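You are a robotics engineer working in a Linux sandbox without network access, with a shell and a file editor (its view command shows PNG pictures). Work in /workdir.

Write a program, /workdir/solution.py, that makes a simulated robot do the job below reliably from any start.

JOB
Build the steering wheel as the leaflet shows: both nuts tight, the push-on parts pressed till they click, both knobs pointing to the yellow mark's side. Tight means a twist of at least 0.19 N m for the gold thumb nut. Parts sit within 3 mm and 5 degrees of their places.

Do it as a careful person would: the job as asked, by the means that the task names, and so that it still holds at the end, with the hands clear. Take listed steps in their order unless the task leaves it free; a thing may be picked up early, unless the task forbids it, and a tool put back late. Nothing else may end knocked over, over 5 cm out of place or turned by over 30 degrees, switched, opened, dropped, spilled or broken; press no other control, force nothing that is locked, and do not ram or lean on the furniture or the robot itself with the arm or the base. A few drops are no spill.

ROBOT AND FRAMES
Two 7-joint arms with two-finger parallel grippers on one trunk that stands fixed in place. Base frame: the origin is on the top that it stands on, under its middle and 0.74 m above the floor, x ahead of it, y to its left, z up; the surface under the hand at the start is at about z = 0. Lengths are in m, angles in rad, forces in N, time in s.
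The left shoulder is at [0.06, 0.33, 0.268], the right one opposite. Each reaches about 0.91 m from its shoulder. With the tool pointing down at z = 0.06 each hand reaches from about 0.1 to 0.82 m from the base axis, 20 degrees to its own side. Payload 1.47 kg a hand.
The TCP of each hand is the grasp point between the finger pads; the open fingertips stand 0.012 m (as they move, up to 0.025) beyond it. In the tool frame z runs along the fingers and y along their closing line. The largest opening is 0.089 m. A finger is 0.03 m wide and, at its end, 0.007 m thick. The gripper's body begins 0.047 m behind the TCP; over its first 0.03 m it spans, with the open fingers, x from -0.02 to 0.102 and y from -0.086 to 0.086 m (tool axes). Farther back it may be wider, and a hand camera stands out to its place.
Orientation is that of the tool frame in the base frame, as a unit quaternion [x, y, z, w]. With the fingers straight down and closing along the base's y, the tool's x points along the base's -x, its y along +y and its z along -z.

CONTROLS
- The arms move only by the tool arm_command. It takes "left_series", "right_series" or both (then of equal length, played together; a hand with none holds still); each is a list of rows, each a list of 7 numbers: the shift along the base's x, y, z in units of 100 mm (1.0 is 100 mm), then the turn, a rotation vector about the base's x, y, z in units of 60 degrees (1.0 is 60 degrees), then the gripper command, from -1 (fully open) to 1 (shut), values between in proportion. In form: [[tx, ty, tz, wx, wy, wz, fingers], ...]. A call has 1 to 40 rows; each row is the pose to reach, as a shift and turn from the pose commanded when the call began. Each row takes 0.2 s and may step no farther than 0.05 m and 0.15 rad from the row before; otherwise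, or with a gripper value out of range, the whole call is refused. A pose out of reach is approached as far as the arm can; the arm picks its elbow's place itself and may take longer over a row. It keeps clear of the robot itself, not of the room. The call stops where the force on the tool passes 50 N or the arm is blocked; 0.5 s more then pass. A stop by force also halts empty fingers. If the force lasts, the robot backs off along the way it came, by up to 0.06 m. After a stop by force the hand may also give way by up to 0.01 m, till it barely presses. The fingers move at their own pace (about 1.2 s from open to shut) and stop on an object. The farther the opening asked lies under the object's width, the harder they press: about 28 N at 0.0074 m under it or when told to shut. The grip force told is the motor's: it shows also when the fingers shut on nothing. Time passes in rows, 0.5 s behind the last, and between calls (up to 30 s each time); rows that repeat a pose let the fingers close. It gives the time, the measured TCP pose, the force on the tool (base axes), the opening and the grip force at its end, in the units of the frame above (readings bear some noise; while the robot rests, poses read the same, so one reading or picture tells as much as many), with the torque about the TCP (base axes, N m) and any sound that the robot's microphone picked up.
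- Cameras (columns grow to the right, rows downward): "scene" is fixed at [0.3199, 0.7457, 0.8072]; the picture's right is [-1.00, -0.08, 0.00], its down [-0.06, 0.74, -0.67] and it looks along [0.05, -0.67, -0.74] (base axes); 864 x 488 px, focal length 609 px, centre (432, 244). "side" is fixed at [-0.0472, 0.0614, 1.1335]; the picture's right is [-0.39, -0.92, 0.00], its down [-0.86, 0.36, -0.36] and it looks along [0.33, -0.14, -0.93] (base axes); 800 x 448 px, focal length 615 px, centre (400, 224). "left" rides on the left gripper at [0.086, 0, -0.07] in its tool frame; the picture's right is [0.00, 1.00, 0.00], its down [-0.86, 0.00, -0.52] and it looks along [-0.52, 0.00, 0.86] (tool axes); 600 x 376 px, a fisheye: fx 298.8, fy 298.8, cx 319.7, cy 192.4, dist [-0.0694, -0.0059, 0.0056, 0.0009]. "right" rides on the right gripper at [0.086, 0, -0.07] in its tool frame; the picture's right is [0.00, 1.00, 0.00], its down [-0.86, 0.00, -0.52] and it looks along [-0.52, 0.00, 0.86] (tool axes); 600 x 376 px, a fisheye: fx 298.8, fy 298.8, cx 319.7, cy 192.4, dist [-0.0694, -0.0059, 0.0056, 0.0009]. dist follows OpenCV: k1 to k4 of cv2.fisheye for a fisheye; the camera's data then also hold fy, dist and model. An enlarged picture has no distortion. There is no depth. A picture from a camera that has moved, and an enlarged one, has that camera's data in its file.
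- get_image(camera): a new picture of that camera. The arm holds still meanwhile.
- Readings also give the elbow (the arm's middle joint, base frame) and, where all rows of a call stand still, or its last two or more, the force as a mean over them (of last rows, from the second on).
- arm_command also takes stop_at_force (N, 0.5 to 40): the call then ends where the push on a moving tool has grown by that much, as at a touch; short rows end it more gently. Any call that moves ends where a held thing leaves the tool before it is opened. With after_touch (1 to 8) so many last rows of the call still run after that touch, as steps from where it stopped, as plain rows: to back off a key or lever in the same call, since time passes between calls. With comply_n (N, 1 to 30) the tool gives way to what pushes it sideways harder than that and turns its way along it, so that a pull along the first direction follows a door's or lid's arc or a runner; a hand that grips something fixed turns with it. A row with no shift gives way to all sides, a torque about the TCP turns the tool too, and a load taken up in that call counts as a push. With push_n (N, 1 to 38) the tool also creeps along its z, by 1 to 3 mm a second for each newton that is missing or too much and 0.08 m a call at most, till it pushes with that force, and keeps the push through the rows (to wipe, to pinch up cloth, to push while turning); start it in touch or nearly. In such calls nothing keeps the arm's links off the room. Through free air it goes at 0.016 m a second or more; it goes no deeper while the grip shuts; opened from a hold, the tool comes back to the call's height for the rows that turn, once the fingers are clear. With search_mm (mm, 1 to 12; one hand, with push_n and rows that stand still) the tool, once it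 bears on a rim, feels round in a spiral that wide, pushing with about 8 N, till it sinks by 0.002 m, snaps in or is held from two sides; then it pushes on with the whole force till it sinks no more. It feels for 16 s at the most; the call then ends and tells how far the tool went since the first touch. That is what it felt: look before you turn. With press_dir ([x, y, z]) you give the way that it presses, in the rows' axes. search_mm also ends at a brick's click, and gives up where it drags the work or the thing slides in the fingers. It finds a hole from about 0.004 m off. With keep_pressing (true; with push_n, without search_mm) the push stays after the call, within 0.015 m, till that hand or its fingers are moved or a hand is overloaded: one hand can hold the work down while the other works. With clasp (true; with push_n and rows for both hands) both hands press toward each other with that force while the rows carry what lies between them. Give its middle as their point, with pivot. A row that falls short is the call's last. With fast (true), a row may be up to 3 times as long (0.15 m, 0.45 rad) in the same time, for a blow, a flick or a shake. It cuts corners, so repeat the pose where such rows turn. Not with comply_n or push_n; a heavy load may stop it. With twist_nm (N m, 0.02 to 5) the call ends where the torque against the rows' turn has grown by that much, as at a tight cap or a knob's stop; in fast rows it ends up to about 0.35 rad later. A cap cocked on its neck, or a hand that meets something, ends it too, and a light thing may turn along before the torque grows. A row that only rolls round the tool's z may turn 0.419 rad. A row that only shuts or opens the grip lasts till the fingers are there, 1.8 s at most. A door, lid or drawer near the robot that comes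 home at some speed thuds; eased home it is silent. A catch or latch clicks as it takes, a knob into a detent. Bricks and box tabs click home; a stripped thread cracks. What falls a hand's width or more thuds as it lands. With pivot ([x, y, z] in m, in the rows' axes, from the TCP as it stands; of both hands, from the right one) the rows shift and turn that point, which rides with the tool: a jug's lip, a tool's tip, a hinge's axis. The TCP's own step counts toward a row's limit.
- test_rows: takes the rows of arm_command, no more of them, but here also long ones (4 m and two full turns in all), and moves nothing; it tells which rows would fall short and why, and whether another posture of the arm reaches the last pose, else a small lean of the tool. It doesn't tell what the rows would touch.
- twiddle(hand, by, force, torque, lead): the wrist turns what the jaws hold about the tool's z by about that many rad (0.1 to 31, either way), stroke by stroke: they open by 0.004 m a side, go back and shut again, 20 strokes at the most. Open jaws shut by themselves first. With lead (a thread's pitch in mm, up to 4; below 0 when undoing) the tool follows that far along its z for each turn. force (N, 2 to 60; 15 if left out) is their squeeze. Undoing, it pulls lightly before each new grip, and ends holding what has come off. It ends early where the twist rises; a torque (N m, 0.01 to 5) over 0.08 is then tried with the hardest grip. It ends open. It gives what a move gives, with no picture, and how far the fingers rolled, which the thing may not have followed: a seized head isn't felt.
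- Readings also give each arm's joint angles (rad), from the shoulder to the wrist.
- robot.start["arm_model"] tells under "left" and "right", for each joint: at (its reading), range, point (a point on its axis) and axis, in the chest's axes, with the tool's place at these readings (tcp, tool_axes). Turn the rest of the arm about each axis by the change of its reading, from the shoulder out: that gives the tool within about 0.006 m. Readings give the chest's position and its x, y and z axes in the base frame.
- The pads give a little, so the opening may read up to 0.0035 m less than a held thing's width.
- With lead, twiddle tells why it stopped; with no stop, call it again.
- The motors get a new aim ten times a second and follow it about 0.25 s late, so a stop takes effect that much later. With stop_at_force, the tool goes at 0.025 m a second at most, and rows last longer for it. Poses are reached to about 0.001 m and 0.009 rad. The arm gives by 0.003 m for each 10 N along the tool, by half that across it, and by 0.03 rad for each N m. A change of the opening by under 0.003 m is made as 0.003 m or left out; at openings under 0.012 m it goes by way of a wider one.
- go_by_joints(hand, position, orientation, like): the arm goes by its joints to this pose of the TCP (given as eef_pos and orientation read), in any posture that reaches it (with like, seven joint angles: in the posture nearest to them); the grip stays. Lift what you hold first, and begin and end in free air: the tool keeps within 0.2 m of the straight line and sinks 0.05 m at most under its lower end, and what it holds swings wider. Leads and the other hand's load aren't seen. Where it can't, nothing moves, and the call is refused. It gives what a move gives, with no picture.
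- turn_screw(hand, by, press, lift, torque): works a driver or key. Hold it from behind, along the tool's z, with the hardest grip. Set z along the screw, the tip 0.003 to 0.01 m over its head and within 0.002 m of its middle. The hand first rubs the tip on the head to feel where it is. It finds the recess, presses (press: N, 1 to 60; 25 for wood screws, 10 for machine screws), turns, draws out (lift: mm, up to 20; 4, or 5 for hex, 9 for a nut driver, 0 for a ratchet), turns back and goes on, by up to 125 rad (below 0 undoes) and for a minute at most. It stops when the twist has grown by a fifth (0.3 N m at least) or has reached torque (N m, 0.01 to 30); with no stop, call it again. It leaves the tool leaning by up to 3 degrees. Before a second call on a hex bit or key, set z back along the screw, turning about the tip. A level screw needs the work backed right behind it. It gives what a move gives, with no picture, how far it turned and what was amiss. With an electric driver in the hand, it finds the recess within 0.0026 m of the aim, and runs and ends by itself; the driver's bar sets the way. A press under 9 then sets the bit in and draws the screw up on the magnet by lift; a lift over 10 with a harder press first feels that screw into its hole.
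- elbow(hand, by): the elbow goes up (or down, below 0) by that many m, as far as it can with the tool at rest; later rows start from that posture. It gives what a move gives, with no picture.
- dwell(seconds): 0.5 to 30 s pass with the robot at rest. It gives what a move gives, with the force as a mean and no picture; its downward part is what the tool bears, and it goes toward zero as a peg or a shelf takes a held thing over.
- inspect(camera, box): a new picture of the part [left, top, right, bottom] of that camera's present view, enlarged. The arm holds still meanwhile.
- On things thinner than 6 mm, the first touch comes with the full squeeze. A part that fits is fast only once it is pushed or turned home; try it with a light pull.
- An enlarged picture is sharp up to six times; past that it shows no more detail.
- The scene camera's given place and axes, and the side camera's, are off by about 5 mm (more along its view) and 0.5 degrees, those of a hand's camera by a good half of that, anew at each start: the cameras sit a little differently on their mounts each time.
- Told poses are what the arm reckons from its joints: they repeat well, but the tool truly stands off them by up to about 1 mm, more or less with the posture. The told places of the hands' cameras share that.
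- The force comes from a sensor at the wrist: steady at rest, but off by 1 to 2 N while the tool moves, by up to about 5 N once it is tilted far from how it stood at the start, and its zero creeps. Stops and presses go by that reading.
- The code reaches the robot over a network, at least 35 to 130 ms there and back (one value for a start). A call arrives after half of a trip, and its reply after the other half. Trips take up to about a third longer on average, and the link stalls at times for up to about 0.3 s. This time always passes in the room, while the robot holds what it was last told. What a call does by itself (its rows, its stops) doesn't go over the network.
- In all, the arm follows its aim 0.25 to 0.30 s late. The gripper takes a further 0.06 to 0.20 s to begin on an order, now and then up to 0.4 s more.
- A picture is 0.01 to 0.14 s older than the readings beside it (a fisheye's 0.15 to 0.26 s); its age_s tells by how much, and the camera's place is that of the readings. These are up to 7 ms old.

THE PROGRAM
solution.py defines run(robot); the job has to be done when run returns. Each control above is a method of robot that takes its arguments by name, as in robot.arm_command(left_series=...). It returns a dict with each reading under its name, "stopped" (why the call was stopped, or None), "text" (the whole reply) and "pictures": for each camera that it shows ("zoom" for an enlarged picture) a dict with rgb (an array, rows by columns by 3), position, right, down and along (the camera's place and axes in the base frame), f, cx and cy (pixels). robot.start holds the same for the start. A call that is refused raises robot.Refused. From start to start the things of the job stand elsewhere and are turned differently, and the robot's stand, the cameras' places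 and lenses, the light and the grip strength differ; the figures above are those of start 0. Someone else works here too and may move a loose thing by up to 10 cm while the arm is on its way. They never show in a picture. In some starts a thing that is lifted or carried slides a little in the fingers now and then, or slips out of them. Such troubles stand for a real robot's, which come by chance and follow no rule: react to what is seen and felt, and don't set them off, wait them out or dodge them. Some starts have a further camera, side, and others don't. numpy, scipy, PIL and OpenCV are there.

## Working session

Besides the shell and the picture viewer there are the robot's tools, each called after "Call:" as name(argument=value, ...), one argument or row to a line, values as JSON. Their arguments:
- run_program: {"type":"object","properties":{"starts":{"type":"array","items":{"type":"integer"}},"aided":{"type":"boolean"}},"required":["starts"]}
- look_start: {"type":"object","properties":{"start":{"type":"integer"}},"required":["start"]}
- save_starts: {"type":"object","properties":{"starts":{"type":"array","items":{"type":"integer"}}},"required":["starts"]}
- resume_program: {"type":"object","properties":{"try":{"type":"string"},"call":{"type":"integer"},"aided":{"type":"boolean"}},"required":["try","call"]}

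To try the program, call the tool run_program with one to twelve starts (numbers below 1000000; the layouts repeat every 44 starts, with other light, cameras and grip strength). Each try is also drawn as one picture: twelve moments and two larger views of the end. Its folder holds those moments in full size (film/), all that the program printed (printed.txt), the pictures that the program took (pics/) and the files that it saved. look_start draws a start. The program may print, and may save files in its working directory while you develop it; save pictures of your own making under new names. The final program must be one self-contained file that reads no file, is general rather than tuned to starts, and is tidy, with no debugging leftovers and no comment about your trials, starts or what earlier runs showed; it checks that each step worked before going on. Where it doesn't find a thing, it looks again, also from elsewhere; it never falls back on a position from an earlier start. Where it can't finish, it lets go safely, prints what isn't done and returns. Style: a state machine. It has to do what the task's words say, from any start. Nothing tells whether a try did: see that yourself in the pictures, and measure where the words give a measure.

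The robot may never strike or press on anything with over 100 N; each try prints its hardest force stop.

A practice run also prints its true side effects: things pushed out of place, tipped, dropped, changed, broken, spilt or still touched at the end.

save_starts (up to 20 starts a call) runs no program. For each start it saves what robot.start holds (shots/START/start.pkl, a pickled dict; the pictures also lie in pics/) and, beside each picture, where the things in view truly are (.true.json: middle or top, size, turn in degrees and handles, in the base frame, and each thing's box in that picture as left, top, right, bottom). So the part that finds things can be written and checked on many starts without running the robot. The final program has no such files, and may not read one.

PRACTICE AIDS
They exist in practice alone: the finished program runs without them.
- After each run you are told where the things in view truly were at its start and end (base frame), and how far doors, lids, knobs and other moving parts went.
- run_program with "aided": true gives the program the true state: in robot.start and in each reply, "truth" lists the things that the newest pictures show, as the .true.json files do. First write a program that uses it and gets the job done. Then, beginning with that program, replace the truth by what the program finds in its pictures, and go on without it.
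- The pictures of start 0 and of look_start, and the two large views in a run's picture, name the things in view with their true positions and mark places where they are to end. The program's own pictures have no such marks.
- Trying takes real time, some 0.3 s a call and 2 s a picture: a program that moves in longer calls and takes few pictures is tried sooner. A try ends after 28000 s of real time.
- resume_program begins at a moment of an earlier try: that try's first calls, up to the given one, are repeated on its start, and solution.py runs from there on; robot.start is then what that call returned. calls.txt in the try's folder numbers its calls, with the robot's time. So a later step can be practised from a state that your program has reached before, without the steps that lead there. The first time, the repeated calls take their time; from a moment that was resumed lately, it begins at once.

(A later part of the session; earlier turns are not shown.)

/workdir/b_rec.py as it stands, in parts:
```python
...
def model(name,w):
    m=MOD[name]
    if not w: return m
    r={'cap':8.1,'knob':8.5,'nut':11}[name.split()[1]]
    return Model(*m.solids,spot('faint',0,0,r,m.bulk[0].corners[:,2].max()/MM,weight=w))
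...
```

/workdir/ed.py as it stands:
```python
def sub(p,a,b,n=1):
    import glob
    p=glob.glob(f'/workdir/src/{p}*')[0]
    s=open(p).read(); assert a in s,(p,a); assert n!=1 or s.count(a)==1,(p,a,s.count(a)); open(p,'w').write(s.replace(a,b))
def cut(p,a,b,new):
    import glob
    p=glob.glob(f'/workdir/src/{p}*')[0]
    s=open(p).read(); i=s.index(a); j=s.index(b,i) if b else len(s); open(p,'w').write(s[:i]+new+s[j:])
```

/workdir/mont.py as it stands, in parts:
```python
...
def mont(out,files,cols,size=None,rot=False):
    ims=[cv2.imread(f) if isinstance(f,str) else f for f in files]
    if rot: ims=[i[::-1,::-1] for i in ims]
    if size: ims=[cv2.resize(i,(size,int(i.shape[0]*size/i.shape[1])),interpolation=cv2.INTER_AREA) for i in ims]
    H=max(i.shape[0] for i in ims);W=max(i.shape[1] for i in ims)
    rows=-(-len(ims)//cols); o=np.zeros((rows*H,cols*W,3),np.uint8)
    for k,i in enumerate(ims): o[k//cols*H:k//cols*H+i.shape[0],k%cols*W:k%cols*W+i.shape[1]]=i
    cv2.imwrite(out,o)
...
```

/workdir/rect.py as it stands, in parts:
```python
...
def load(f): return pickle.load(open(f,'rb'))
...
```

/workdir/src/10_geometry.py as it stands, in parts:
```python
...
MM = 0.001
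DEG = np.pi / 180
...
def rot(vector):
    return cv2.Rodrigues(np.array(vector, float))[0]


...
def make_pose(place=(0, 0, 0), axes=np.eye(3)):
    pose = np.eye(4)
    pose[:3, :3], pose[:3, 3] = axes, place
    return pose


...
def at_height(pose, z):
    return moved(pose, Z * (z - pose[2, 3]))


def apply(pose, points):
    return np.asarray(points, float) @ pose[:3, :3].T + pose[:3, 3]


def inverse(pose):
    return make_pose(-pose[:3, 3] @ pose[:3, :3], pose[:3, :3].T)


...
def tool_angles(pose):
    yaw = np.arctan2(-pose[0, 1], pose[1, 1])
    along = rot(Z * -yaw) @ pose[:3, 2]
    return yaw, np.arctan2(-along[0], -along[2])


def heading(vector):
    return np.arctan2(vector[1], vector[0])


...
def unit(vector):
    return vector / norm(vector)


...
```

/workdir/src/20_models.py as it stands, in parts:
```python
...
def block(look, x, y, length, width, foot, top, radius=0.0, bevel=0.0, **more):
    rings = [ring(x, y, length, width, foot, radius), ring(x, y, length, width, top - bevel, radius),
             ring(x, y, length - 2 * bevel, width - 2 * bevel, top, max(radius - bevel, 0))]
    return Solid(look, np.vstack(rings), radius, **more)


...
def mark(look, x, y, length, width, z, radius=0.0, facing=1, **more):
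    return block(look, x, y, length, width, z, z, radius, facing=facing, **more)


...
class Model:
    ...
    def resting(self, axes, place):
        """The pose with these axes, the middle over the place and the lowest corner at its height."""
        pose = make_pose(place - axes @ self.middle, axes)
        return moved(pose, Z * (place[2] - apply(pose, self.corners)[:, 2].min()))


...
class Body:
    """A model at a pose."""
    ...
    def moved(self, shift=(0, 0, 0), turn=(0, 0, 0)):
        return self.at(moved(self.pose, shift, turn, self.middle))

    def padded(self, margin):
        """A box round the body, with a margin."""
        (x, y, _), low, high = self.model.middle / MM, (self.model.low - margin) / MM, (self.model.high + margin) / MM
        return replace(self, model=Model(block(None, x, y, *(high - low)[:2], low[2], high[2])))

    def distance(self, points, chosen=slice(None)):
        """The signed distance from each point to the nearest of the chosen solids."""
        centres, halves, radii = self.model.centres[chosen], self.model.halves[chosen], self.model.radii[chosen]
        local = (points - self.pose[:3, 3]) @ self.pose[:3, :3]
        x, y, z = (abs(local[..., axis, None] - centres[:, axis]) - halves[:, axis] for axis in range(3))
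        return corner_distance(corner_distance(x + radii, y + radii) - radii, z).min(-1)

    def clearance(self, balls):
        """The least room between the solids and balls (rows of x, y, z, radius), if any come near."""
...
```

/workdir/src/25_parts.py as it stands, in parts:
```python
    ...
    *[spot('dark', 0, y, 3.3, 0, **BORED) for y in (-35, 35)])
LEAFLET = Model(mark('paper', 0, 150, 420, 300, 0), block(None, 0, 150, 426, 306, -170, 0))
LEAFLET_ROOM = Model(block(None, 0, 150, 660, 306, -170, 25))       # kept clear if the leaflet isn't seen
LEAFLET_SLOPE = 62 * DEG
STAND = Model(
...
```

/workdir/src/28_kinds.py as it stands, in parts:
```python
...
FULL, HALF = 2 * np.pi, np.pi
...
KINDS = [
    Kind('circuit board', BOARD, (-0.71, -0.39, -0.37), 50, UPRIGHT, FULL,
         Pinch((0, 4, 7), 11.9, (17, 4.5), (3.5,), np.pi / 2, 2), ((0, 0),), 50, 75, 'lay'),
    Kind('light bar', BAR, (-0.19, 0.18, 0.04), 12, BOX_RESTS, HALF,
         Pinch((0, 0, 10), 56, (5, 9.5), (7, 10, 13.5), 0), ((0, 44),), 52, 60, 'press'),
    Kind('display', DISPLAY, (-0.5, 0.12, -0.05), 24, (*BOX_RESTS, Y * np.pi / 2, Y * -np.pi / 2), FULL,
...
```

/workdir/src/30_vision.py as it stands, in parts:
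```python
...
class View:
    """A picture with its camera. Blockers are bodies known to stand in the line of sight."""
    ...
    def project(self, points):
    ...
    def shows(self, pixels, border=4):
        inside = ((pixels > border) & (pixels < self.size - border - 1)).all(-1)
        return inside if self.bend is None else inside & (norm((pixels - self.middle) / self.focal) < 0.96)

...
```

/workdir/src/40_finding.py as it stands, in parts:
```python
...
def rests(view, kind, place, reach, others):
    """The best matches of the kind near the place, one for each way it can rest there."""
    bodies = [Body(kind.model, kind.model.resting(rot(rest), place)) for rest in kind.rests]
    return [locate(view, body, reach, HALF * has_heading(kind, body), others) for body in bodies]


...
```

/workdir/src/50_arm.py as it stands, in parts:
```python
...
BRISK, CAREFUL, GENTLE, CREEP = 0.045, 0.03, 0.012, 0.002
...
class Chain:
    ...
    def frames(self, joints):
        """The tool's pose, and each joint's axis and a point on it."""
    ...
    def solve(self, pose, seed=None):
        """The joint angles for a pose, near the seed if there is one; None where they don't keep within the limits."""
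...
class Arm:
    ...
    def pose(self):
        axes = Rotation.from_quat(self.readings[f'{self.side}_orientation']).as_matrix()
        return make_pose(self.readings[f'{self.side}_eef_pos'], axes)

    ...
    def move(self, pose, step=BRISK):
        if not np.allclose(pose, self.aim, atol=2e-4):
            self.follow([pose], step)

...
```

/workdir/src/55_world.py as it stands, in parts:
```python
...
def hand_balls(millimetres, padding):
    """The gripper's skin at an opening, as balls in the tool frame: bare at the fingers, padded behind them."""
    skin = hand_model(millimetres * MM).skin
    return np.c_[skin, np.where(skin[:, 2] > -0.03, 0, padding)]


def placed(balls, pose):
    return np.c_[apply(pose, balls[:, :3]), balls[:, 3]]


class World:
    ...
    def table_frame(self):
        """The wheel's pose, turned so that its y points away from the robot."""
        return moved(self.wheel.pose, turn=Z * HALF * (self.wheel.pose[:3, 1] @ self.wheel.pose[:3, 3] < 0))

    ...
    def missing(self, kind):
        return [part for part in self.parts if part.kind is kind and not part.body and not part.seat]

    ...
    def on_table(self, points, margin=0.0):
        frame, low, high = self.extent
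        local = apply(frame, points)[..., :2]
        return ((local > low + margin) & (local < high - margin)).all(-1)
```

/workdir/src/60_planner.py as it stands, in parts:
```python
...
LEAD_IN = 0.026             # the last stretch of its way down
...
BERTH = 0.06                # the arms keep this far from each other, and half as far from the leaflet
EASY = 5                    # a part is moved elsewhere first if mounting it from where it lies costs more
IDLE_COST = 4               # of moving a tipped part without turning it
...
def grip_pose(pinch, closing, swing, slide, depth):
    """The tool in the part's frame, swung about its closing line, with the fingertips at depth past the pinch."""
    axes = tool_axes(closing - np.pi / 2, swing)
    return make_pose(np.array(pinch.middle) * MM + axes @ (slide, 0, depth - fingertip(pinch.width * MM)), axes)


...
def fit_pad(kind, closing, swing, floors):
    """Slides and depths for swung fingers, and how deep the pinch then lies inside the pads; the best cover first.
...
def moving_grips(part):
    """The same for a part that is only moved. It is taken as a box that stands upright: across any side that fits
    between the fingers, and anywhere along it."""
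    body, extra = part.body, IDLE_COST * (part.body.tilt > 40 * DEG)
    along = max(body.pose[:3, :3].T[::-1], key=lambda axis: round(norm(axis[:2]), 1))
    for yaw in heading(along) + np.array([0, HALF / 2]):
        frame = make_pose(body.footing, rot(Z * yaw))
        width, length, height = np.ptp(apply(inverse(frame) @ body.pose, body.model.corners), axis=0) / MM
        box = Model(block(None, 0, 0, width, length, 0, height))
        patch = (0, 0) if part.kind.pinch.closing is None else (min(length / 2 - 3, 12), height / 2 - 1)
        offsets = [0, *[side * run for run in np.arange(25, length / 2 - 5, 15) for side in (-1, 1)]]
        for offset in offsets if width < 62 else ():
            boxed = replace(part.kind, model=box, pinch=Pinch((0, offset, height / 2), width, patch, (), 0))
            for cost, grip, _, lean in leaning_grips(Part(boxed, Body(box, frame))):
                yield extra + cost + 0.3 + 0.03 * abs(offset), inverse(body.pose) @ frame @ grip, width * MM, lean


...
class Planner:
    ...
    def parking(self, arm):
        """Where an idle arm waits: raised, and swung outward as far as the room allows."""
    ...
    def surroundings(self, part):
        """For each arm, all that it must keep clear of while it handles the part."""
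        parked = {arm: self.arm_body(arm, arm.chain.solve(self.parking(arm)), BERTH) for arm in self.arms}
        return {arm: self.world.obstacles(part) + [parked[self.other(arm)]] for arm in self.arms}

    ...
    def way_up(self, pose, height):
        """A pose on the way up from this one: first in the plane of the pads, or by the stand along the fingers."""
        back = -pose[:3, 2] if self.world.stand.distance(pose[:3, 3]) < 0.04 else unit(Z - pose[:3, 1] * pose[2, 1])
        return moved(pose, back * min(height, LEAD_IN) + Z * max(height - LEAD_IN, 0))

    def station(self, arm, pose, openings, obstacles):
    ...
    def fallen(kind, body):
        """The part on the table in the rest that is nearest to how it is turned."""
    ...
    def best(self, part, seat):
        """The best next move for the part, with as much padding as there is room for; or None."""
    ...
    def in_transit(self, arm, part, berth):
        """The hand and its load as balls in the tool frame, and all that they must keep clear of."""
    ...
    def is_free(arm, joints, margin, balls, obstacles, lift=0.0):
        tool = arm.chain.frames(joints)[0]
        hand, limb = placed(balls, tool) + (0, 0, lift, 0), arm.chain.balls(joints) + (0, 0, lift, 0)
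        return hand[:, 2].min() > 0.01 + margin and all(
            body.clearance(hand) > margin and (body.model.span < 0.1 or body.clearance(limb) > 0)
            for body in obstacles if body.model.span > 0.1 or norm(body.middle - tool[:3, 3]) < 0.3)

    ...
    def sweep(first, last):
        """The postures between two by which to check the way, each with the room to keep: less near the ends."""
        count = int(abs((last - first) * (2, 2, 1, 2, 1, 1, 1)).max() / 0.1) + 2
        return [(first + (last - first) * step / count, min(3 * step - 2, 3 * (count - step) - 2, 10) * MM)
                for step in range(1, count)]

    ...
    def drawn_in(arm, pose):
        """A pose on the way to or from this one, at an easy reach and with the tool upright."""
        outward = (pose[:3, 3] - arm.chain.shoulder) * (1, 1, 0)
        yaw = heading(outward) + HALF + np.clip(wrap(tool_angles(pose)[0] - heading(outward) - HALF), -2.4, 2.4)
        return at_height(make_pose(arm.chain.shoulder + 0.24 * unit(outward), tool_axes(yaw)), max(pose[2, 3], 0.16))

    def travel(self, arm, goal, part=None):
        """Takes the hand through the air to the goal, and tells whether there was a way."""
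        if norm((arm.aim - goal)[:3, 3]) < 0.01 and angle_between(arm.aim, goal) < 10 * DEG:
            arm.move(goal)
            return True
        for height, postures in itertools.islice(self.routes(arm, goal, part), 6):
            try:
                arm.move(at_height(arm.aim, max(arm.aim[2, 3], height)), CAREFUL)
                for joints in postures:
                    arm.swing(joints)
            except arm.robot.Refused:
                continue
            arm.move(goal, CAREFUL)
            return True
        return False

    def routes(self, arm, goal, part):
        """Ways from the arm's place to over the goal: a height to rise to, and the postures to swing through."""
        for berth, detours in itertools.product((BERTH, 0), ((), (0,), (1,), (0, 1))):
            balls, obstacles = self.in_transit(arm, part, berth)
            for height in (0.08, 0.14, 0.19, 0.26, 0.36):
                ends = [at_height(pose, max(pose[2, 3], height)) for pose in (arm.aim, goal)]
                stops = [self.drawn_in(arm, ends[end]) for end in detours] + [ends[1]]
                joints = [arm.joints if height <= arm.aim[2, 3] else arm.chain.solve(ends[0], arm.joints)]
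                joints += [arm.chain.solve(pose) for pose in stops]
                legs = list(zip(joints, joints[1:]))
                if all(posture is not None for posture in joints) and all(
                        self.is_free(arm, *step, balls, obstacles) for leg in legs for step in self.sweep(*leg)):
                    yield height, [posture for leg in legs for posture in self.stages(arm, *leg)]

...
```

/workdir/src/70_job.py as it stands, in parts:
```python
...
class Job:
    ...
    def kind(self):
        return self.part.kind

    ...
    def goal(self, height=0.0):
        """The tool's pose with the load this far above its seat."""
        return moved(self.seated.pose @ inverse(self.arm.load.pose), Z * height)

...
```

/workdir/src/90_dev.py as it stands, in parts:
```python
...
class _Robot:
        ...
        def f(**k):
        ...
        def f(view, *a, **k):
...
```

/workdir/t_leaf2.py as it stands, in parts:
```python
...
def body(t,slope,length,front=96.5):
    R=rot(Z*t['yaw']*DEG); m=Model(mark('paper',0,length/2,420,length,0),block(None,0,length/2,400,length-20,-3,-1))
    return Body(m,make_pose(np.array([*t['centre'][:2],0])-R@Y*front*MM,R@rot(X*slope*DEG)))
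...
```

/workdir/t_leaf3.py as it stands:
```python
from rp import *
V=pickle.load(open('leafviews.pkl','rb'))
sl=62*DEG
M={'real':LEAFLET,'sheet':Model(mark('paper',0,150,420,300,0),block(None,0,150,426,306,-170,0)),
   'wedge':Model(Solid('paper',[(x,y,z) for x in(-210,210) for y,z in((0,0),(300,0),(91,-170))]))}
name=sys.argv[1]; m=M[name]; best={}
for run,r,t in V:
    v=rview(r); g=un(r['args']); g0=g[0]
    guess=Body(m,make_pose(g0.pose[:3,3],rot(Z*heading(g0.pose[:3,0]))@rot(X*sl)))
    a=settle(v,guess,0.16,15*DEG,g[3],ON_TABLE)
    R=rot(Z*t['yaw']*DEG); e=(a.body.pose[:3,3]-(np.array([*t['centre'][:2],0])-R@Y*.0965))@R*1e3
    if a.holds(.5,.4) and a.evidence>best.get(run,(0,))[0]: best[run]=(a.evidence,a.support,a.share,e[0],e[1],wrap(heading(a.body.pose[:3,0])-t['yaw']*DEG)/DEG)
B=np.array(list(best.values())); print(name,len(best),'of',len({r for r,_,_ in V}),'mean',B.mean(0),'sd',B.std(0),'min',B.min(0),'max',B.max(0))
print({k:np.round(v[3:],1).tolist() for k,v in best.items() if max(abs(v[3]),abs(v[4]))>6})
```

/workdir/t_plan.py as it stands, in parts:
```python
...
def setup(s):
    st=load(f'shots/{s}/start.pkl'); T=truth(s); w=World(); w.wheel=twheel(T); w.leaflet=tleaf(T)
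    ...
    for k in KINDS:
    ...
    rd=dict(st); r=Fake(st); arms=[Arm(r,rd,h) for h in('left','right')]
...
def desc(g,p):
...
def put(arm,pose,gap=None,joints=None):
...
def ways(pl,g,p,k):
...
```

View /workdir/v/a.png

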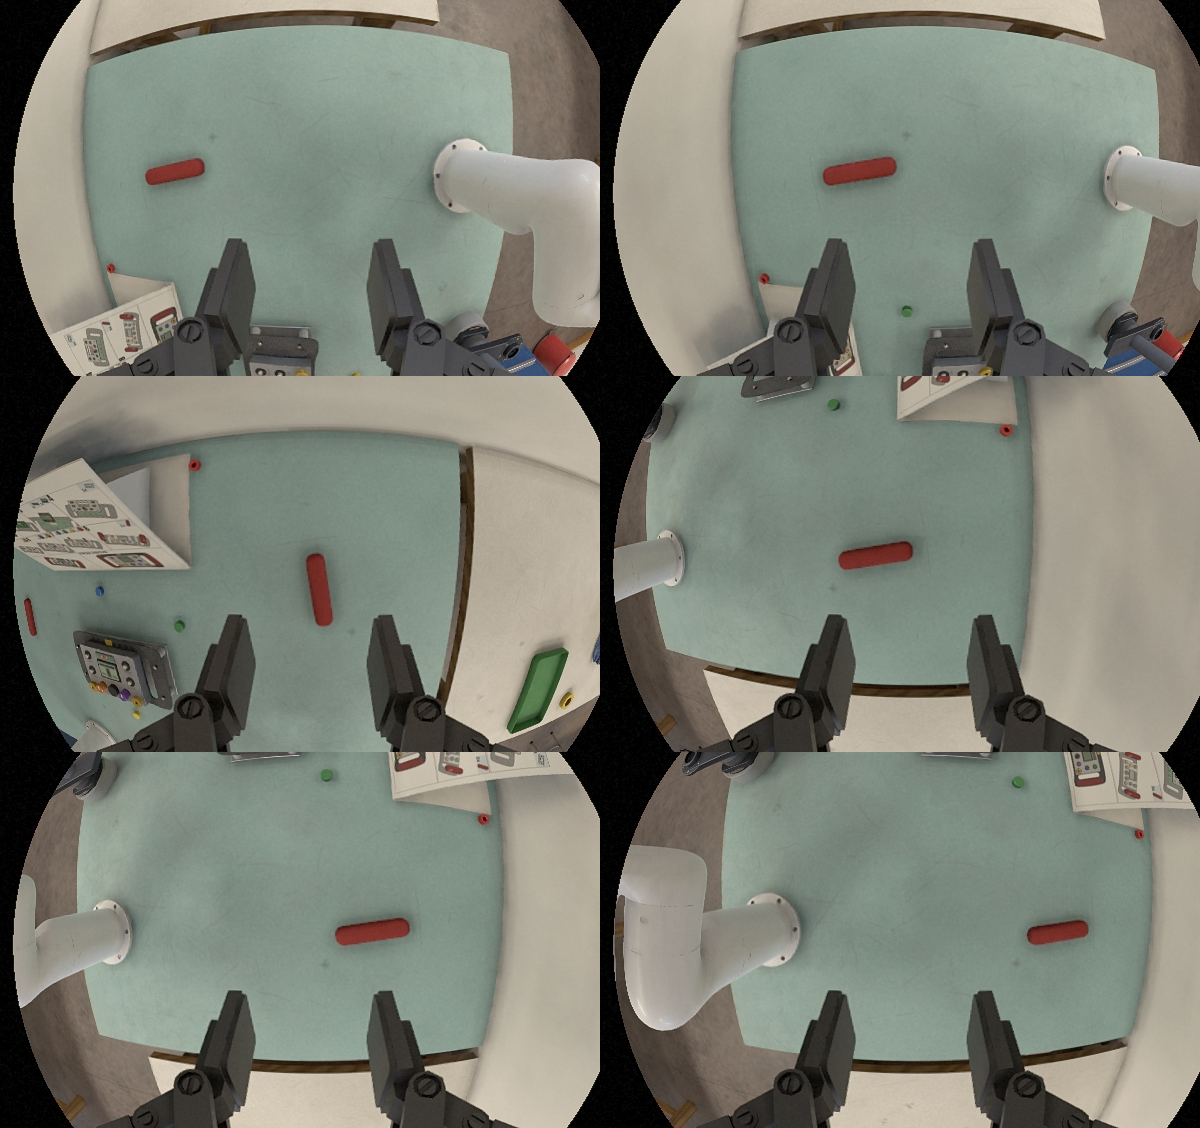

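```bash
cd /workdir && cat > t_prop.py <<'E'
from rp import *
import json
def V(n):
    p=json.load(open(f'runs/038_start77/pics/{n}.json')); p['rgb']=cv2.imread(f'runs/038_start77/pics/{n}.png')[...,::-1]; return View(p,0.0)
print(json.load(open('runs/038_start77/pics/510_right.json')))
out=[]
for n in sorted(f[:-5] for f in __import__('os').listdir('runs/038_start77/pics') if f.endswith('right.json'))[-22:]:
    v=V(n); c=v.project(np.array([.72,-.06,.05])); 
    if not v.shows(c,20): continue
    im=cv2.getRectSubPix((255*(v.rgb[...,::-1]/255)**.7).astype(np.uint8),(160,160),(float(c[0]),float(c[1]))); im=cv2.resize(im,None,fx=2.5,fy=2.5,interpolation=cv2.INTER_CUBIC)
    cv2.putText(im,n,(5,15),0,.5,(0,0,255)); out.append(im); print(n,c,v.eye)
mont('v/a.png',out[:9],3)
E
python3 t_prop.py | tail -20
```

```text
{'position': [0.6664, -0.3307, 0.4544], 'right': [0.0025, -1.0, -0.0014], 'down': [-0.981, -0.0027, 0.1937], 'along': [-0.1937, 0.0009, -0.981], 'f': 298.8, 'cx': 319.7, 'cy': 192.4, 'fy': 298.8, 'dist': [-0.0694, -0.0059, 0.0056, 0.0009], 'model': 'fisheye', 'age_s': 0.207}
000_right [278.72 247.19] [0.38 0.01 0.43]
023_right [278.72 247.19] [0.38 0.01 0.43]
457_right [447.37  20.16] [ 0.54 -0.1   0.32]
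496_right [121.79 306.88] [ 0.31 -0.39  0.45]
500_right [180.03 321.41] [ 0.46 -0.39  0.45]
504_right [255.61 331.68] [ 0.61 -0.39  0.45]
510_right [147.28 108.07] [ 0.67 -0.33  0.45]
523_right [537.48  39.03] [ 0.31 -0.27  0.45]
528_right [ 78.85 129.55] [ 0.3  -0.25  0.45]
533_right [130.74 120.29] [ 0.43 -0.18  0.45]
```

View /workdir/v/a.png

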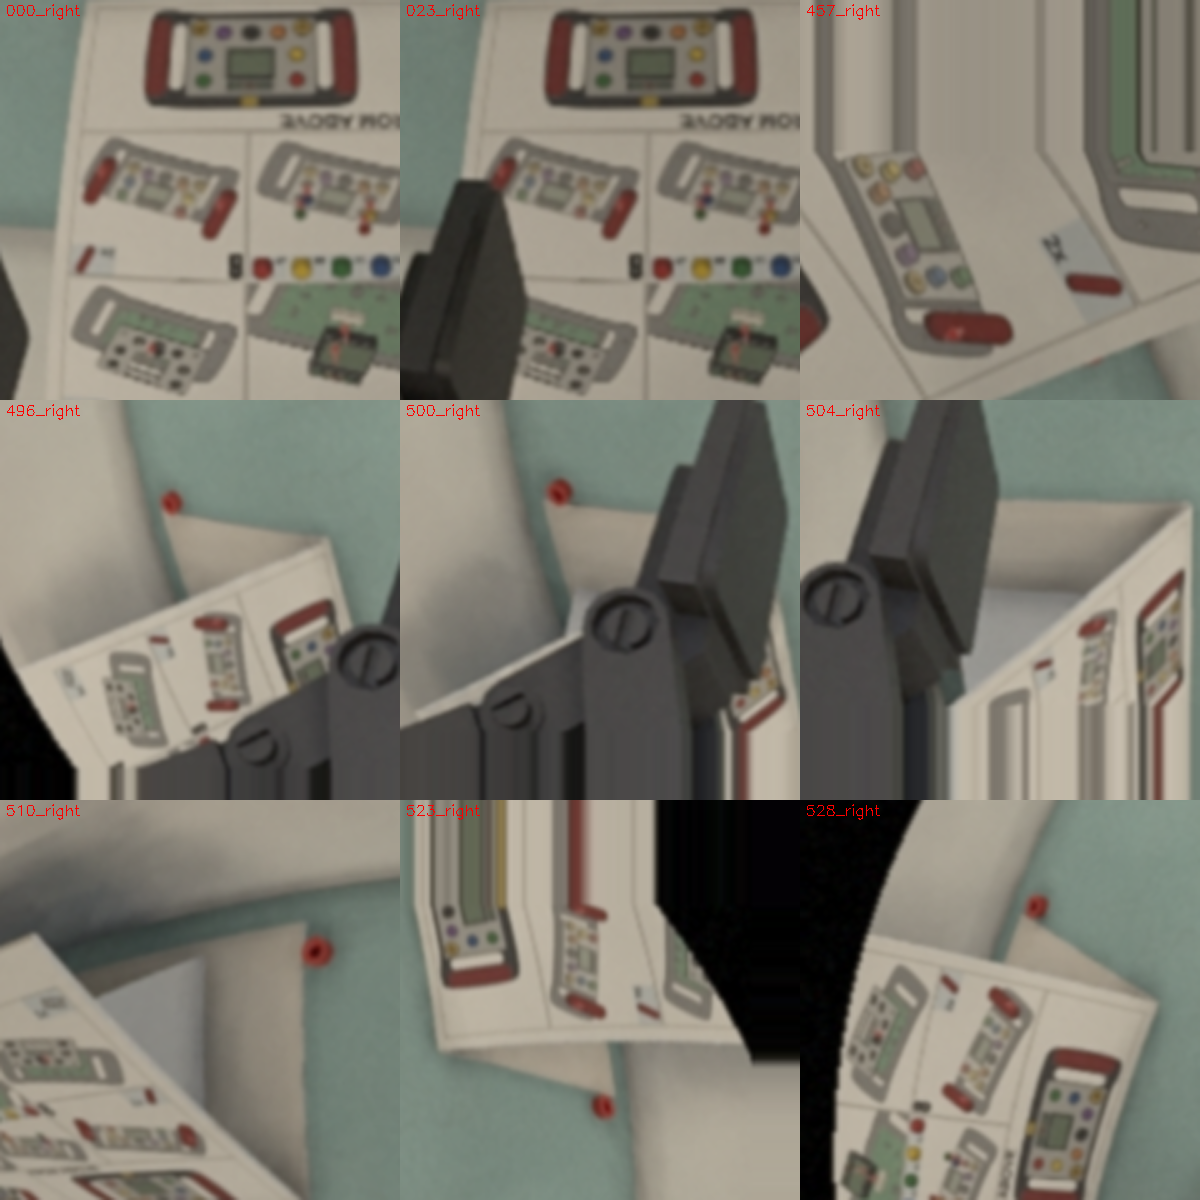

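```bash
cd /workdir && cat > t_prop2.py <<'E'
from t_plan import *
import json
from scipy.optimize import least_squares
p=json.load(open('runs/038_start77/pics/510_right.json')); p['rgb']=cv2.imread('runs/038_start77/pics/510_right.png')[...,::-1]; v=View(p,0.0)
for name,(x,y) in dict(prop=(205,960),prop2=(205,1085),foot=(305,922),footside=(303,1190),edge=(380,880),edge2=(200,905)).items():
    px=np.array([147.28+x/2.5-80,108.07+(y-800)/2.5-80])
    print(name,least_squares(lambda q:v.project(np.array([*q,.002]))-px,[.7,-.1]).x*1e3)
E
python3 t_prop2.py; grep -n "def tleaf" -A4 t_leads.py
```

```text
prop [755.23 -30.96]
prop2 [665.06 -32.95]
foot [ 770.6  -114.71]
footside [ 589.79 -112.12]
edge [ 793.3  -168.63]
edge2 [798.35 -22.22]
10:def tleaf(T):
11-    L=[t for t in T if 'leaflet' in t['name']]
12-    if not L: return None
13-    t=L[0]; R=rot(Z*t['yaw']*DEG); return Body(LEAFLET,make_pose(np.array([*t['centre'][:2],0])-R@Y*0.096,R@rot(X*LEAFLET_SLOPE)))
14-if __name__=='__main__':
```

```bash
cd /workdir && cat > t_edge.py <<'E'
from t_plan import *
rng=np.random.default_rng(int(sys.argv[1])); N=int(sys.argv[2]); res=collections.defaultdict(list); t00=time.time()
def case(s,i,zone,u):
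    w,arms,pl=setup(s); k=KINDS[i]
    for p in w.parts:
        p.body=None
        if KINDS.index(p.kind)<i: p.seat=[x for x in p.kind.seats if x not in [q.seat for q in w.parts if q.kind is p.kind]][0]
    F=make_pose(w.leaflet.pose[:3,3],rot(Z*heading(w.leaflet.pose[:3,0]))); side=np.sign(u[0]-.5)
    if zone=='side': place=apply(F,(side*(.222+.03*u[1]**2),.19*u[2],0))
    if zone=='front': place=apply(F,(.42*u[0]-.21,-.012-.015*u[1],0))
    if zone=='wall':
        place=apply(w.table_frame(),(side*(.25+.3*u[2]),.415-.012-.03*u[1],0))
        if abs(apply(inverse(F),place)[0])<.225: return
    if not w.on_table(place,.008): return
    rest=k.rests[int(u[3]*3)]
    p=w.missing(k)[0]; p.body=Body(k.model,k.model.resting(rot(Z*u[4]*FULL)@rot(rest),place)); loc=apply(inverse(F),place)[:2]*1e3; t0=p.body.tilt/DEG
    for it in range(5):
        t=time.time(); g=pl.best(p,k.seats[0]); t=time.time()-t
        x='NONE' if not g else ways(pl,g,p,k)
        if 'NO' in x:
            print(x,it,s,zone,k.name,'t%.0f'%t0,loc,place[:2],'%.0fs'%t,flush=True); return False
        if g.turn is not None: return True
        p.body=pl.fallen(k,Body(k.model,g.goal@inverse(g.grip)))
    print('LOOP',s,zone,k.name); return False
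if __name__=='__main__':
  for n in range(N):
    zone=['side','front','wall'][n%3]; r=case(int(rng.integers(34)),int(rng.choice([4,5,7])),zone,rng.random(5))
    if r is not None: res[zone].append(r)
  print({z:f'{sum(r)}/{len(r)}' for z,r in res.items()},'%.0fs'%(time.time()-t00))
E
(python3 t_edge.py 1 30 > v/e1.txt 2>&1 &) ; python3 t_edge.py 2 30 > v/e2.txt 2>&1; sleep 20; cat v/e1.txt v/e2.txt
```

```text
NONE 0 16 side orange knob t0 [222.62 180.24] [ 0.77 -0.29] 20s
Traceback (most recent call last):
  File "/workdir/t_edge.py", line 27, in <module>
    zone=['side','front','wall'][n%3]; r=case(int(rng.integers(34)),int(rng.choice([4,5,7])),zone,rng.random(5))
                                         ~~~~^^^^^^^^^^^^^^^^^^^^^^^^^^^^^^^^^^^^^^^^^^^^^^^^^^^^^^^^^^^^^^^^^^^
  File "/workdir/t_edge.py", line 8, in case
    F=make_pose(w.leaflet.pose[:3,3],rot(Z*heading(w.leaflet.pose[:3,0]))); side=np.sign(u[0]-.5)
                ^^^^^^^^^^^^^^
AttributeError: 'NoneType' object has no attribute 'pose'
NONE 0 15 side orange knob t90 [232.52 145.52] [ 0.71 -0.13] 4s
NONE 0 2 wall thumb nut t0 [-568.32  206.33] [0.78 0.48] 21s
NONE 0 33 side orange knob t90 [222.12  35.11] [ 0.62 -0.14] 8s
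NONE 0 16 wall orange knob t180 [-250.96  189.84] [0.78 0.18] 14s
NONE 0 16 side thumb nut t0 [-228.5   155.47] [0.74 0.16] 14s
 NOROUTE-left nolow 0 29 side thumb nut t180 [-231.71  182.5 ] [0.67 0.07] 13s
{'side': '6/10', 'front': '10/10', 'wall': '8/10'} 138s
```

```bash
cd /workdir && cat > e1.py <<'E'
from ed import *
sub('25',"""LEAFLET = Model(mark('paper', 0, 150, 420, 300, 0), block(None, 0, 150, 426, 306, -170, 0))
""","""LEAFLET = Model(
    mark('paper', 0, 150, 420, 300, 0), block(None, 0, 150, 426, 306, -10, 0), block(None, 0, 150, 262, 306, -170, -10))
""")
cut('20','        """A box round the body, with a margin."""','    def distance(self, points','''        """Boxes round the body's solids, with a margin."""
        boxes = np.hstack([self.model.centres, self.model.halves + margin]) / MM
        return replace(self, model=Model(*[block(None, x, y, 2 * u, 2 * v, z - w, z + w) for x, y, z, u, v, w in boxes]))

''')
sub('60',"""    between the fingers, and anywhere along it.\"\"\"
    body, extra = part.body, IDLE_COST * (part.body.tilt > 40 * DEG)
""","""    between the fingers, and anywhere along it. A round part may be taken askew, for it turns between the pads.\"\"\"
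    body, is_round = part.body, part.kind.pinch.closing is None
""")
sub('60',"""    for yaw in heading(along) + np.array([0, HALF / 2]):
        frame = make_pose(body.footing, rot(Z * yaw))
""","""    for degrees in range(0, 180, 30 if is_round else 90):
        extra = IDLE_COST * (body.tilt > 40 * DEG) + EASY * (degrees % 90 > 0)
        frame = make_pose(body.footing, rot(Z * (heading(along) + degrees * DEG)))
""")
sub('60',"""        patch = (0, 0) if part.kind.pinch.closing is None else""","""        patch = (0, 0) if is_round else""")
E
python3 e1.py; sed -n '/def padded/,/def distance/p' src/20_models.py; sed -i 's/    w,arms,pl=setup(s); k=KINDS\[i\]/    w,arms,pl=setup(s); k=KINDS[i]\n    if not w.leaflet: return/' t_edge.py
(python3 t_edge.py 1 45 > v/e1.txt 2>&1 &) ; python3 t_edge.py 2 45 > v/e2.txt 2>&1; sleep 30; cat v/e1.txt v/e2.txt
```

```text
    def padded(self, margin):
        """Boxes round the body's solids, with a margin."""
        boxes = np.hstack([self.model.centres, self.model.halves + margin]) / MM
        return replace(self, model=Model(*[block(None, x, y, 2 * u, 2 * v, z - w, z + w) for x, y, z, u, v, w in boxes]))

    def distance(self, points, chosen=slice(None)):
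NONE 0 16 side orange knob t0 [222.62 180.24] [ 0.77 -0.29] 25s
NONE 0 7 wall orange knob t90 [397.68 180.93] [ 0.91 -0.12] 1s
NONE 0 33 wall red cap t0 [404.3  193.65] [ 0.78 -0.32] 14s
NONE 0 23 wall thumb nut t90 [-529.68  181.61] [0.78 0.43] 8s
NONE 0 11 wall orange knob t180 [394.84 193.62] [ 0.78 -0.27] 13s
NONE 0 14 wall orange knob t90 [413.2 275.9] [ 0.78 -0.45] 7s
 NOROUTE-right 0 18 wall thumb nut t90 [397.78 184.87] [ 0.77 -0.55] 2s
NONE 0 0 wall thumb nut t90 [-412.86  227.47] [0.78 0.34] 10s
NONE 0 19 wall red cap t180 [-622.42  163.52] [0.78 0.52] 14s
{'side': '14/15', 'front': '14/14', 'wall': '7/15'} 209s
NONE 0 2 wall thumb nut t0 [-568.32  206.33] [0.78 0.48] 27s
NONE 0 33 side orange knob t90 [222.12  35.11] [ 0.62 -0.14] 18s
NONE 0 16 wall orange knob t180 [-250.96  189.84] [0.78 0.18] 20s
NONE 0 9 wall red cap t0 [-536.56  215.1 ] [0.73 0.6 ] 17s
NONE 0 1 side red cap t90 [222.87  29.18] [ 0.6  -0.28] 7s
NONE 0 14 wall thumb nut t0 [-322.33  181.29] [0.78 0.29] 23s
{'side': '13/15', 'front': '15/15', 'wall': '10/14'} 243s
```

```bash
cd /workdir && cat > t_wall.py <<'E'
from t_plan import *
w,arms,pl=setup(2); k=KINDS[7]
for p in w.parts: p.body=None
p=w.missing(k)[0]; pl.padding=1*MM
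for gapw,y in ((.012,.48),(.02,.48),(.012,-.45),(.012,.25)):
  p.body=Body(k.model,k.model.resting(rot(Z*.2),np.array([.796-gapw,y,0]))); obs=pl.surroundings(p); arm=arms[int(y<0)]; print('---',gapw,y,w.extent[1:])
  for yaw,leans in ((180,(40,45,50,55,60,65)),(0,(-25,-30,-35,-40))):
    for lean in leans:
      closing=(yaw+90)*DEG-.2; out=[]
      for slide,depth,bite in fit_pad(k,closing,lean*DEG,[(-Z,2*MM)]):
        P=p.body.pose@grip_pose(k.pinch,closing,lean*DEG,slide,depth)
        if bite<2.5*MM: continue
        balls=placed(hand_balls(25,pl.padding),P); q=arm.chain.solve(P)
        out.append(f"s{slide*1e3:.0f} b{bite*1e3:.0f} w{w.walls.clearance(balls)*1e3:.0f} t{(balls[:,2]-balls[:,3])[balls[:,3]!=0].min()*1e3:.0f} {'-' if q is None else 'q'}{'S' if pl.station(arm,P,[.025],obs[arm]) else ''}")
      print(yaw,lean,' | '.join(out[::2]))
E
python3 t_wall.py | tail -48
```

```text
--- 0.012 0.48 (array([-0.65, -0.41]), array([0.65, 0.41]))
180 40 s12 b6 w-32 t49 q
180 45 s12 b7 w-20 t42 q
180 50 s12 b6 w-11 t33 q
180 55 s12 b6 w-9 t24 q
180 60 s12 b6 w-7 t14 q
180 65 s12 b6 w-6 t4 q
0 -25 s-12 b5 w-15 t39 q | s-6 b5 w-10 t39 q
0 -30 s-12 b6 w-16 t28 q | s-6 b4 w-9 t28 q
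0 -35 s-12 b6 w-15 t17 q | s-6 b3 w-8 t17 q
0 -40 s-12 b6 w-14 t6 q
--- 0.02 0.48 (array([-0.65, -0.41]), array([0.65, 0.41]))
180 40 s12 b6 w-24 t49 q
180 45 s12 b7 w-12 t42 q
180 50 s12 b6 w-3 t33 q
180 55 s12 b6 w-1 t24 q
180 60 s12 b6 w1 t14 q
180 65 s12 b6 w2 t4 qS
0 -25 s-12 b5 w-9 t39 q | s-6 b5 w-2 t39 q
0 -30 s-12 b6 w-8 t28 q | s-6 b4 w-1 t28 q
0 -35 s-12 b6 w-7 t17 q | s-6 b3 w0 t17 q
0 -40 s-12 b6 w-6 t6 q
--- 0.012 -0.45 (array([-0.65, -0.41]), array([0.65, 0.41]))
180 40 s12 b6 w-32 t49 q
180 45 s12 b7 w-20 t42 q
180 50 s12 b6 w-11 t33 q
180 55 s12 b6 w-9 t24 q
180 60 s12 b6 w-7 t14 q
180 65 s12 b6 w-6 t4 q
0 -25 s-12 b5 w-15 t39 q | s-6 b5 w-10 t39 q
0 -30 s-12 b6 w-16 t28 q | s-6 b4 w-9 t28 q
0 -35 s-12 b6 w-15 t17 q | s-6 b3 w-8 t17 q
0 -40 s-12 b6 w-14 t6 q
--- 0.012 0.25 (array([-0.65, -0.41]), array([0.65, 0.41]))
180 40 s12 b6 w-32 t49 q
180 45 s12 b7 w-20 t42 q
180 50 s12 b6 w-11 t33 q
180 55 s12 b6 w-9 t24 q
180 60 s12 b6 w-7 t14 q
180 65 s12 b6 w-6 t4 q
0 -25 s-12 b5 w-15 t39 q | s-6 b5 w-10 t39 q
0 -30 s-12 b6 w-16 t28 q | s-6 b4 w-9 t28 q
0 -35 s-12 b6 w-15 t17 q | s-6 b3 w-8 t17 q
0 -40 s-12 b6 w-14 t6 q
```

```bash
cd /workdir && cat > e1.py <<'E'
from ed import *
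sub('20',"""        boxes = np.hstack([self.model.centres, self.model.halves + margin]) / MM
        return replace(self, model=Model(*[block(None, x, y, 2 * u, 2 * v, z - w, z + w) for x, y, z, u, v, w in boxes]))
""","""        sizes = np.hstack([self.model.centres, self.model.halves + margin]) / MM
        boxes = [block(None, x, y, 2 * u, 2 * v, z - w, z + w) for x, y, z, u, v, w in sizes]
        return replace(self, model=Model(*boxes))
""")
E
python3 e1.py; awk 'length>120{print FILENAME": "FNR}' src/[1-8]*; python3 t_leaf3.py real | tail -2
cat > t_77.py <<'E'
from t_plan import *
w,arms,pl=setup(33); k=KINDS[7]
for p in w.parts:
    if KINDS.index(p.kind)<7: p.body=None; p.seat=[x for x in p.kind.seats if x not in [q.seat for q in w.parts if q.kind is p.kind]][0]
p=w.missing(k)[0] if w.missing(k) else [p for p in w.parts if p.kind is k][0]
p.body=Body(k.model,k.model.resting(rot(X*np.pi),np.array([.752,-.136,0])))
for it in range(5):
    g=pl.best(p,k.seats[0]); print(g and desc(g,p),pl.padding,g and ways(pl,g,p,k))
    if not g or g.turn is not None: break
    p.body=pl.fallen(k,Body(k.model,g.goal@inverse(g.grip)))
E
python3 t_77.py; (python3 t_plan.py 0 2 4 6 8 10 12 14 16 18 20 22 > v/e1.txt 2>&1 &); timeout 450 python3 t_plan.py 1 3 5 7 9 11 13 21 25 29 31 33 > v/e2.txt 2>&1; sleep 15; cat v/e1.txt v/e2.txt | cut -c1-140 | tail -60
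```

```text
real 31 of 31 mean [ 0.55  0.83  0.6  -0.1   1.56 -0.12] sd [0.09 0.08 0.11 1.6  2.43 0.25] min [ 0.37  0.72  0.41 -2.93 -4.19 -0.52] max [0.74 0.99 0.83 4.93 6.78 0.43]
{'035_start69': [0.9, 6.8, 0.1]}
r c3.4 w19 op3 d0.71 lean 60>-13 0.001  nolow NOCARRY
r c2.3 w19 op8 d0.54 lean 40>-22 0.004  nolow
r c1.7 w19 op8 d0.55 lean -0>-0 0.004 
0 13s
2 10s
4 10s 
   mount orange knob [ 0.67 -0.42  0.01] r c2.8 w20 op3 d0.62 lean -0>-0 0.4s nolow
6 4s 
   mount face plate [ 0.64 -0.3   0.01] r c2.6 w26 op8 d0.55 lean -0>-0 0.0s nolow 
   mount purple knob [0.62 0.36 0.01] l c1.5 w20 op8 d0.56 lean -0>-0 0.1s nolow
8 4s 
   shift0 light bar [0.73 0.3  0.01] l c1.7 w56 op8 d0.65 lean 60>-30 0.2s nolow 
   mount hand grip [ 0.63 -0.39  0.01] r c1.7 w28 op8 d0.58 lean -0>-0 0.0s nolow
10 11s 
   mount circuit board [0.66 0.44 0.01] l c1.3 w12 op8 d0.61 lean -0>-0 0.0s nolow
12 8s
14 10s 
   mount hand grip [0.68 0.28 0.01] l c1.7 w28 op8 d0.62 lean -0>-0 0.0s nolow
16 8s
18 9s
20 4s 
   mount hand grip [0.69 0.42 0.01] l c3.2 w28 op8 d0.64 lean -0>-0 0.1s nolow
22 10s 
   mount purple knob [0.58 0.38 0.01] l c1.5 w20 op8 d0.52 lean -0>-0 0.1s nolow
1 11s
3 20s 
   shift0 green cap [ 0.07 -0.42  0.01] r c2.4 w19 op8 d0.09 lean -30>-30 7.8s
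5 3s
7 8s 
   shift0 hand grip [0.07 0.18 0.01] l c1.4 w28 op8 d0.15 lean -30>-30 0.5s nolow
9 6s 
   mount orange knob [ 0.55 -0.29  0.01] r c2.0 w20 op8 d0.49 lean -0>-0 0.1s nolow
11 8s 
   mount face plate [ 0.62 -0.29  0.01] r c2.5 w26 op8 d0.56 lean -0>-0 0.0s nolow
13 6s
21 6s 
   shift0 light bar [0.21 0.19 0.01] l c6.4 w20 op8 d0.21 lean 15>15 0.8s 
   shift0 hand grip [0.18 0.31 0.01] l c0.8 w28 op8 d0.14 lean -30>-30 0.6s nolow
25 13s
29 17s 
   mount purple knob [0.59 0.18 0.01] l c1.5 w20 op8 d0.55 lean -0>-0 0.3s nolow 
   shift0 red cap [ 0.15 -0.29  0.01] r c4.5 w19 op8 d0.11 lean -30>-30 9.3s 
   mount blue cap [ 0.52 -0.55  0.01] r c1.6 w19 op8 d0.51 lean -0>-0 0.1s nolow 
   mount hand grip [ 0.59 -0.52  0.01] r c1.8 w28 op8 d0.57 lean -0>-0 0.0s nolow
31 7s 
   mount purple knob [0.58 0.34 0.01] l c1.6 w20 op8 d0.52 lean -0>-0 0.1s nolow
33 7s
```

```bash
cd /workdir && cat > e1.py <<'E'
from ed import *
cut('60','        """A pose on the way up from this one','        return moved(pose, back *','''        """A pose on the way up from this one: first in the plane of the pads, or where it is tight along the fingers."""
        tight = any(body.distance(pose[:3, 3]) < 0.045 for body in (self.world.stand, self.world.walls) if body)
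        back = -pose[:3, 2] if tight else unit(Z - pose[:3, 1] * pose[2, 1])
''')
sub('60','''"""A pose on the way up from this one: first in the plane of the pads, or where it is tight along the fingers."""''','''"""A pose on the way up from this one: first in the plane of the pads, in a tight spot along the fingers."""''')
sub('60',"""        tight = any(body.distance(pose[:3, 3]) < 0.045 for body in (self.world.stand, self.world.walls) if body)
""","""        place, walls = pose[:3, 3], self.world.walls
        tight = self.world.stand.distance(place) < 0.04 or (walls and walls.distance(place) < 0.08)
""")
E
python3 e1.py; awk 'length>120{print FILENAME": "FNR}' src/[1-8]*; python3 t_77.py; cat > t_77b.py <<'E'
from t_plan import *
w,arms,pl=setup(33); k=KINDS[7]
for p in w.parts:
    if KINDS.index(p.kind)<7: p.body=None; p.seat=[x for x in p.kind.seats if x not in [q.seat for q in w.parts if q.kind is p.kind]][0]
p=[p for p in w.parts if p.kind is k][0]
p.body=Body(k.model,k.model.resting(rot(X*np.pi),np.array([.752,-.136,0])))
g=pl.best(p,k.seats[0]); arm=g.arm; P=p.body.pose@g.grip; print(np.array(tool_angles(P))/DEG,P[:3,3],g.goal[:3,3],np.array(tool_angles(g.goal))/DEG)
put(arms[0],pl.parking(arms[0])); put(arm,pl.way_up(P,LEAD_IN),g.width); arm.load=Body(k.model,inverse(g.grip)); p.body=None
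for berth in (BERTH,0):
  balls,obs=pl.in_transit(arm,p,berth)
  for h in (0,.08,.14,.26,.36):
    T=at_height(arm.aim,max(h,arm.aim[2,3])); q=arm.chain.solve(T,arm.joints)
    print(berth,h,q is not None and [(i,round(b.clearance(placed(balls,T))*1e3),round(b.clearance(arm.chain.balls(q))*1e3)) for i,b in enumerate(obs) if min(b.clearance(placed(balls,T)),b.clearance(arm.chain.balls(q)))<.011],len(obs))
E
python3 t_77b.py
```

```text
r c2.8 w19 op3 d0.71 lean 60>-13 0.001  nolow NOCARRY
r c1.9 w19 op8 d0.53 lean 55>-21 0.004 
r c1.7 w19 op8 d0.55 lean -0>-0 0.004 
[-135.   60.] [ 0.74 -0.14  0.03] [ 0.62 -0.22  0.03] [-165.    -12.81]
0.06 0 [(18, -15, 12)] 19
0.06 0.08 [(15, 9, 12), (18, -23, 12)] 19
0.06 0.14 [(15, 5, 12), (18, -27, 12)] 19
0.06 0.26 [(15, 7, 12), (18, -25, 12)] 19
0.06 0.36 [] 19
0 0 [] 19
0 0.08 [(15, 9, 12), (18, 9, 12)] 19
0 0.14 [(15, 5, 12), (18, 5, 12)] 19
0 0.26 [(15, 7, 12), (18, 7, 12)] 19
0 0.36 [] 19
```

```bash
cd /workdir && cat >> t_77b.py <<'E'
goal=moved(g.goal,Z*.02)
for det in ((),(0,),(0,1)):
  for h in (.08,.26,.36):
    ends=[at_height(x,max(x[2,3],h)) for x in (arm.aim,goal)]; stops=[pl.drawn_in(arm,ends[e]) for e in det]+[ends[1]]
    J=[arm.chain.solve(ends[0],arm.joints)]+[arm.chain.solve(x) for x in stops]
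    if any(j is None for j in J): print(det,h,'unreach',[j is None for j in J]); continue
    bad=[]
    for li,leg in enumerate(zip(J,J[1:])):
      for si,(q,m) in enumerate(pl.sweep(*leg)):
        if not pl.is_free(arm,q,m,balls,obs):
            T=arm.chain.frames(q)[0]; bad.append((li,si,[(i,round(b.clearance(placed(balls,T))*1e3),round(b.clearance(arm.chain.balls(q))*1e3)) for i,b in enumerate(obs) if min(b.clearance(placed(balls,T)),b.clearance(arm.chain.balls(q)))<.0101]))
    print(det,h,bad[:4],len(bad),J[0],J[1])
E
python3 t_77b.py | tail -9
```

```text
() 0.08 [(0, 1, [(15, -4, 12), (18, -4, 12)]), (0, 2, [(15, -7, 12), (18, -7, 12)]), (0, 3, [(15, -8, 12), (18, -8, 12)]), (0, 4, [(15, -9, 12), (18, -9, 12)])] 19 [ 0.15  0.68  0.    1.76  1.96  0.59 -2.38] [ 0.2   0.66  0.    1.51 -0.01  1.19 -0.06]
() 0.26 [(0, 0, [(15, -2, 12), (18, -2, 12)]), (0, 1, [(15, -5, 12), (18, -5, 12)]), (0, 2, [(15, -5, 12), (18, -5, 12)]), (0, 3, [(15, -5, 12), (18, -5, 12)])] 7 [ 0.16  0.36  0.    1.8   1.51  0.53 -1.84] [ 0.2   0.55  0.    1.17 -0.01  1.65 -0.06]
() 0.36 unreach [False, True]
(0,) 0.08 [(0, 0, [(15, -2, 12), (18, -2, 12)]), (0, 2, [(15, 2, 12), (18, 2, 12)]), (0, 3, [(15, 0, 12), (18, 0, 12)]), (0, 4, [(15, -5, 12), (18, -5, 12)])] 6 [ 0.15  0.68  0.    1.76  1.96  0.59 -2.38] [ 0.25 -0.79  0.    2.89  0.    1.04 -0.54]
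(0,) 0.26 [(0, 1, [(15, 1, 12), (18, 1, 12)])] 1 [ 0.16  0.36  0.    1.8   1.51  0.53 -1.84] [ 0.25 -0.86  0.    2.63  0.    1.37 -0.54]
(0,) 0.36 unreach [False, False, True]
(0, 1) 0.08 [(0, 0, [(15, -2, 12), (18, -2, 12)]), (0, 2, [(15, 2, 12), (18, 2, 12)]), (0, 3, [(15, 0, 12), (18, 0, 12)]), (0, 4, [(15, -5, 12), (18, -5, 12)])] 6 [ 0.15  0.68  0.    1.76  1.96  0.59 -2.38] [ 0.25 -0.79  0.    2.89  0.    1.04 -0.54]
(0, 1) 0.26 [(0, 1, [(15, 1, 12), (18, 1, 12)])] 1 [ 0.16  0.36  0.    1.8   1.51  0.53 -1.84] [ 0.25 -0.86  0.    2.63  0.    1.37 -0.54]
(0, 1) 0.36 unreach [False, False, False, True]
```

```bash
cd /workdir && cat > e1.py <<'E'
from ed import *
sub('60',"""        for height, postures in itertools.islice(self.routes(arm, goal, part), 6):
            try:
                arm.move(at_height(arm.aim, max(arm.aim[2, 3], height)), CAREFUL)
""","""        for first, postures in itertools.islice(self.routes(arm, goal, part), 6):
            try:
                arm.move(first, CAREFUL)
""")
sub('60','''        """Ways from the arm's place to over the goal: a height to rise to, and the postures to swing through."""
        for berth, detours in itertools.product((BERTH, 0), ((), (0,), (1,), (0, 1))):
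''','''        """Ways from the arm's place to over the goal: a pose to rise to, and the postures to swing through.
        In the last resort a leaning hand draws back as it rises."""
        for back, berth, detours in itertools.product((0, 0.08), (BERTH, 0), ((), (0,), (1,), (0, 1))):
''')
sub('60',"""                ends = [at_height(pose, max(pose[2, 3], height)) for pose in (arm.aim, goal)]
""","""                ends = [at_height(moved(pose, -back * pose[:3, 2]), max(pose[2, 3], height))
                        for pose in (arm.aim, goal)]
""")
sub('60',"""                joints = [arm.joints if height <= arm.aim[2, 3] else arm.chain.solve(ends[0], arm.joints)]
""","""                joints = [arm.joints if np.allclose(ends[0], arm.aim) else arm.chain.solve(ends[0], arm.joints)]
""")
sub('60',"""                    yield height, [posture""","""                    yield ends[0], [posture""")
E
python3 e1.py; awk 'length>120{print FILENAME": "FNR}' src/[1-8]*; python3 t_77.py; sed -i "s/zone=\['side','front','wall'\]\[n%3\]/zone=['side','side','wall'][n%3]/" t_edge.py
(python3 t_edge.py 3 45 > v/e1.txt 2>&1 &) ; python3 t_edge.py 4 45 > v/e2.txt 2>&1; sleep 30; cat v/e1.txt v/e2.txt
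```

```text
r c2.8 w19 op3 d0.71 lean 60>-13 0.001  nolow
r c1.9 w19 op8 d0.53 lean 55>-21 0.004 
r c1.7 w19 op8 d0.55 lean -0>-0 0.004 
NONE 0 24 side thumb nut t90 [222.48  56.38] [ 0.59 -0.2 ] 22s
NONE 0 24 wall red cap t0 [-435.74  182.34] [0.78 0.44] 30s
NONE 0 28 side red cap t90 [-222.65   53.18] [0.63 0.1 ] 18s
 NOROUTE-right 0 3 side orange knob t90 [223.68 127.14] [ 0.71 -0.3 ] 2s
NONE 0 1 side red cap t90 [-224.19   72.62] [0.65 0.16] 9s
NONE 0 14 side red cap t90 [222.    54.37] [ 0.58 -0.24] 17s
NONE 0 9 wall thumb nut t180 [390.19 200.61] [ 0.73 -0.32] 12s
NONE 0 27 side orange knob t90 [222.04  72.37] [ 0.61 -0.31] 12s
NONE 0 32 side red cap t90 [-222.29   45.36] [0.58 0.12] 20s
{'side': '26/29', 'wall': '13/14'} 196s
```

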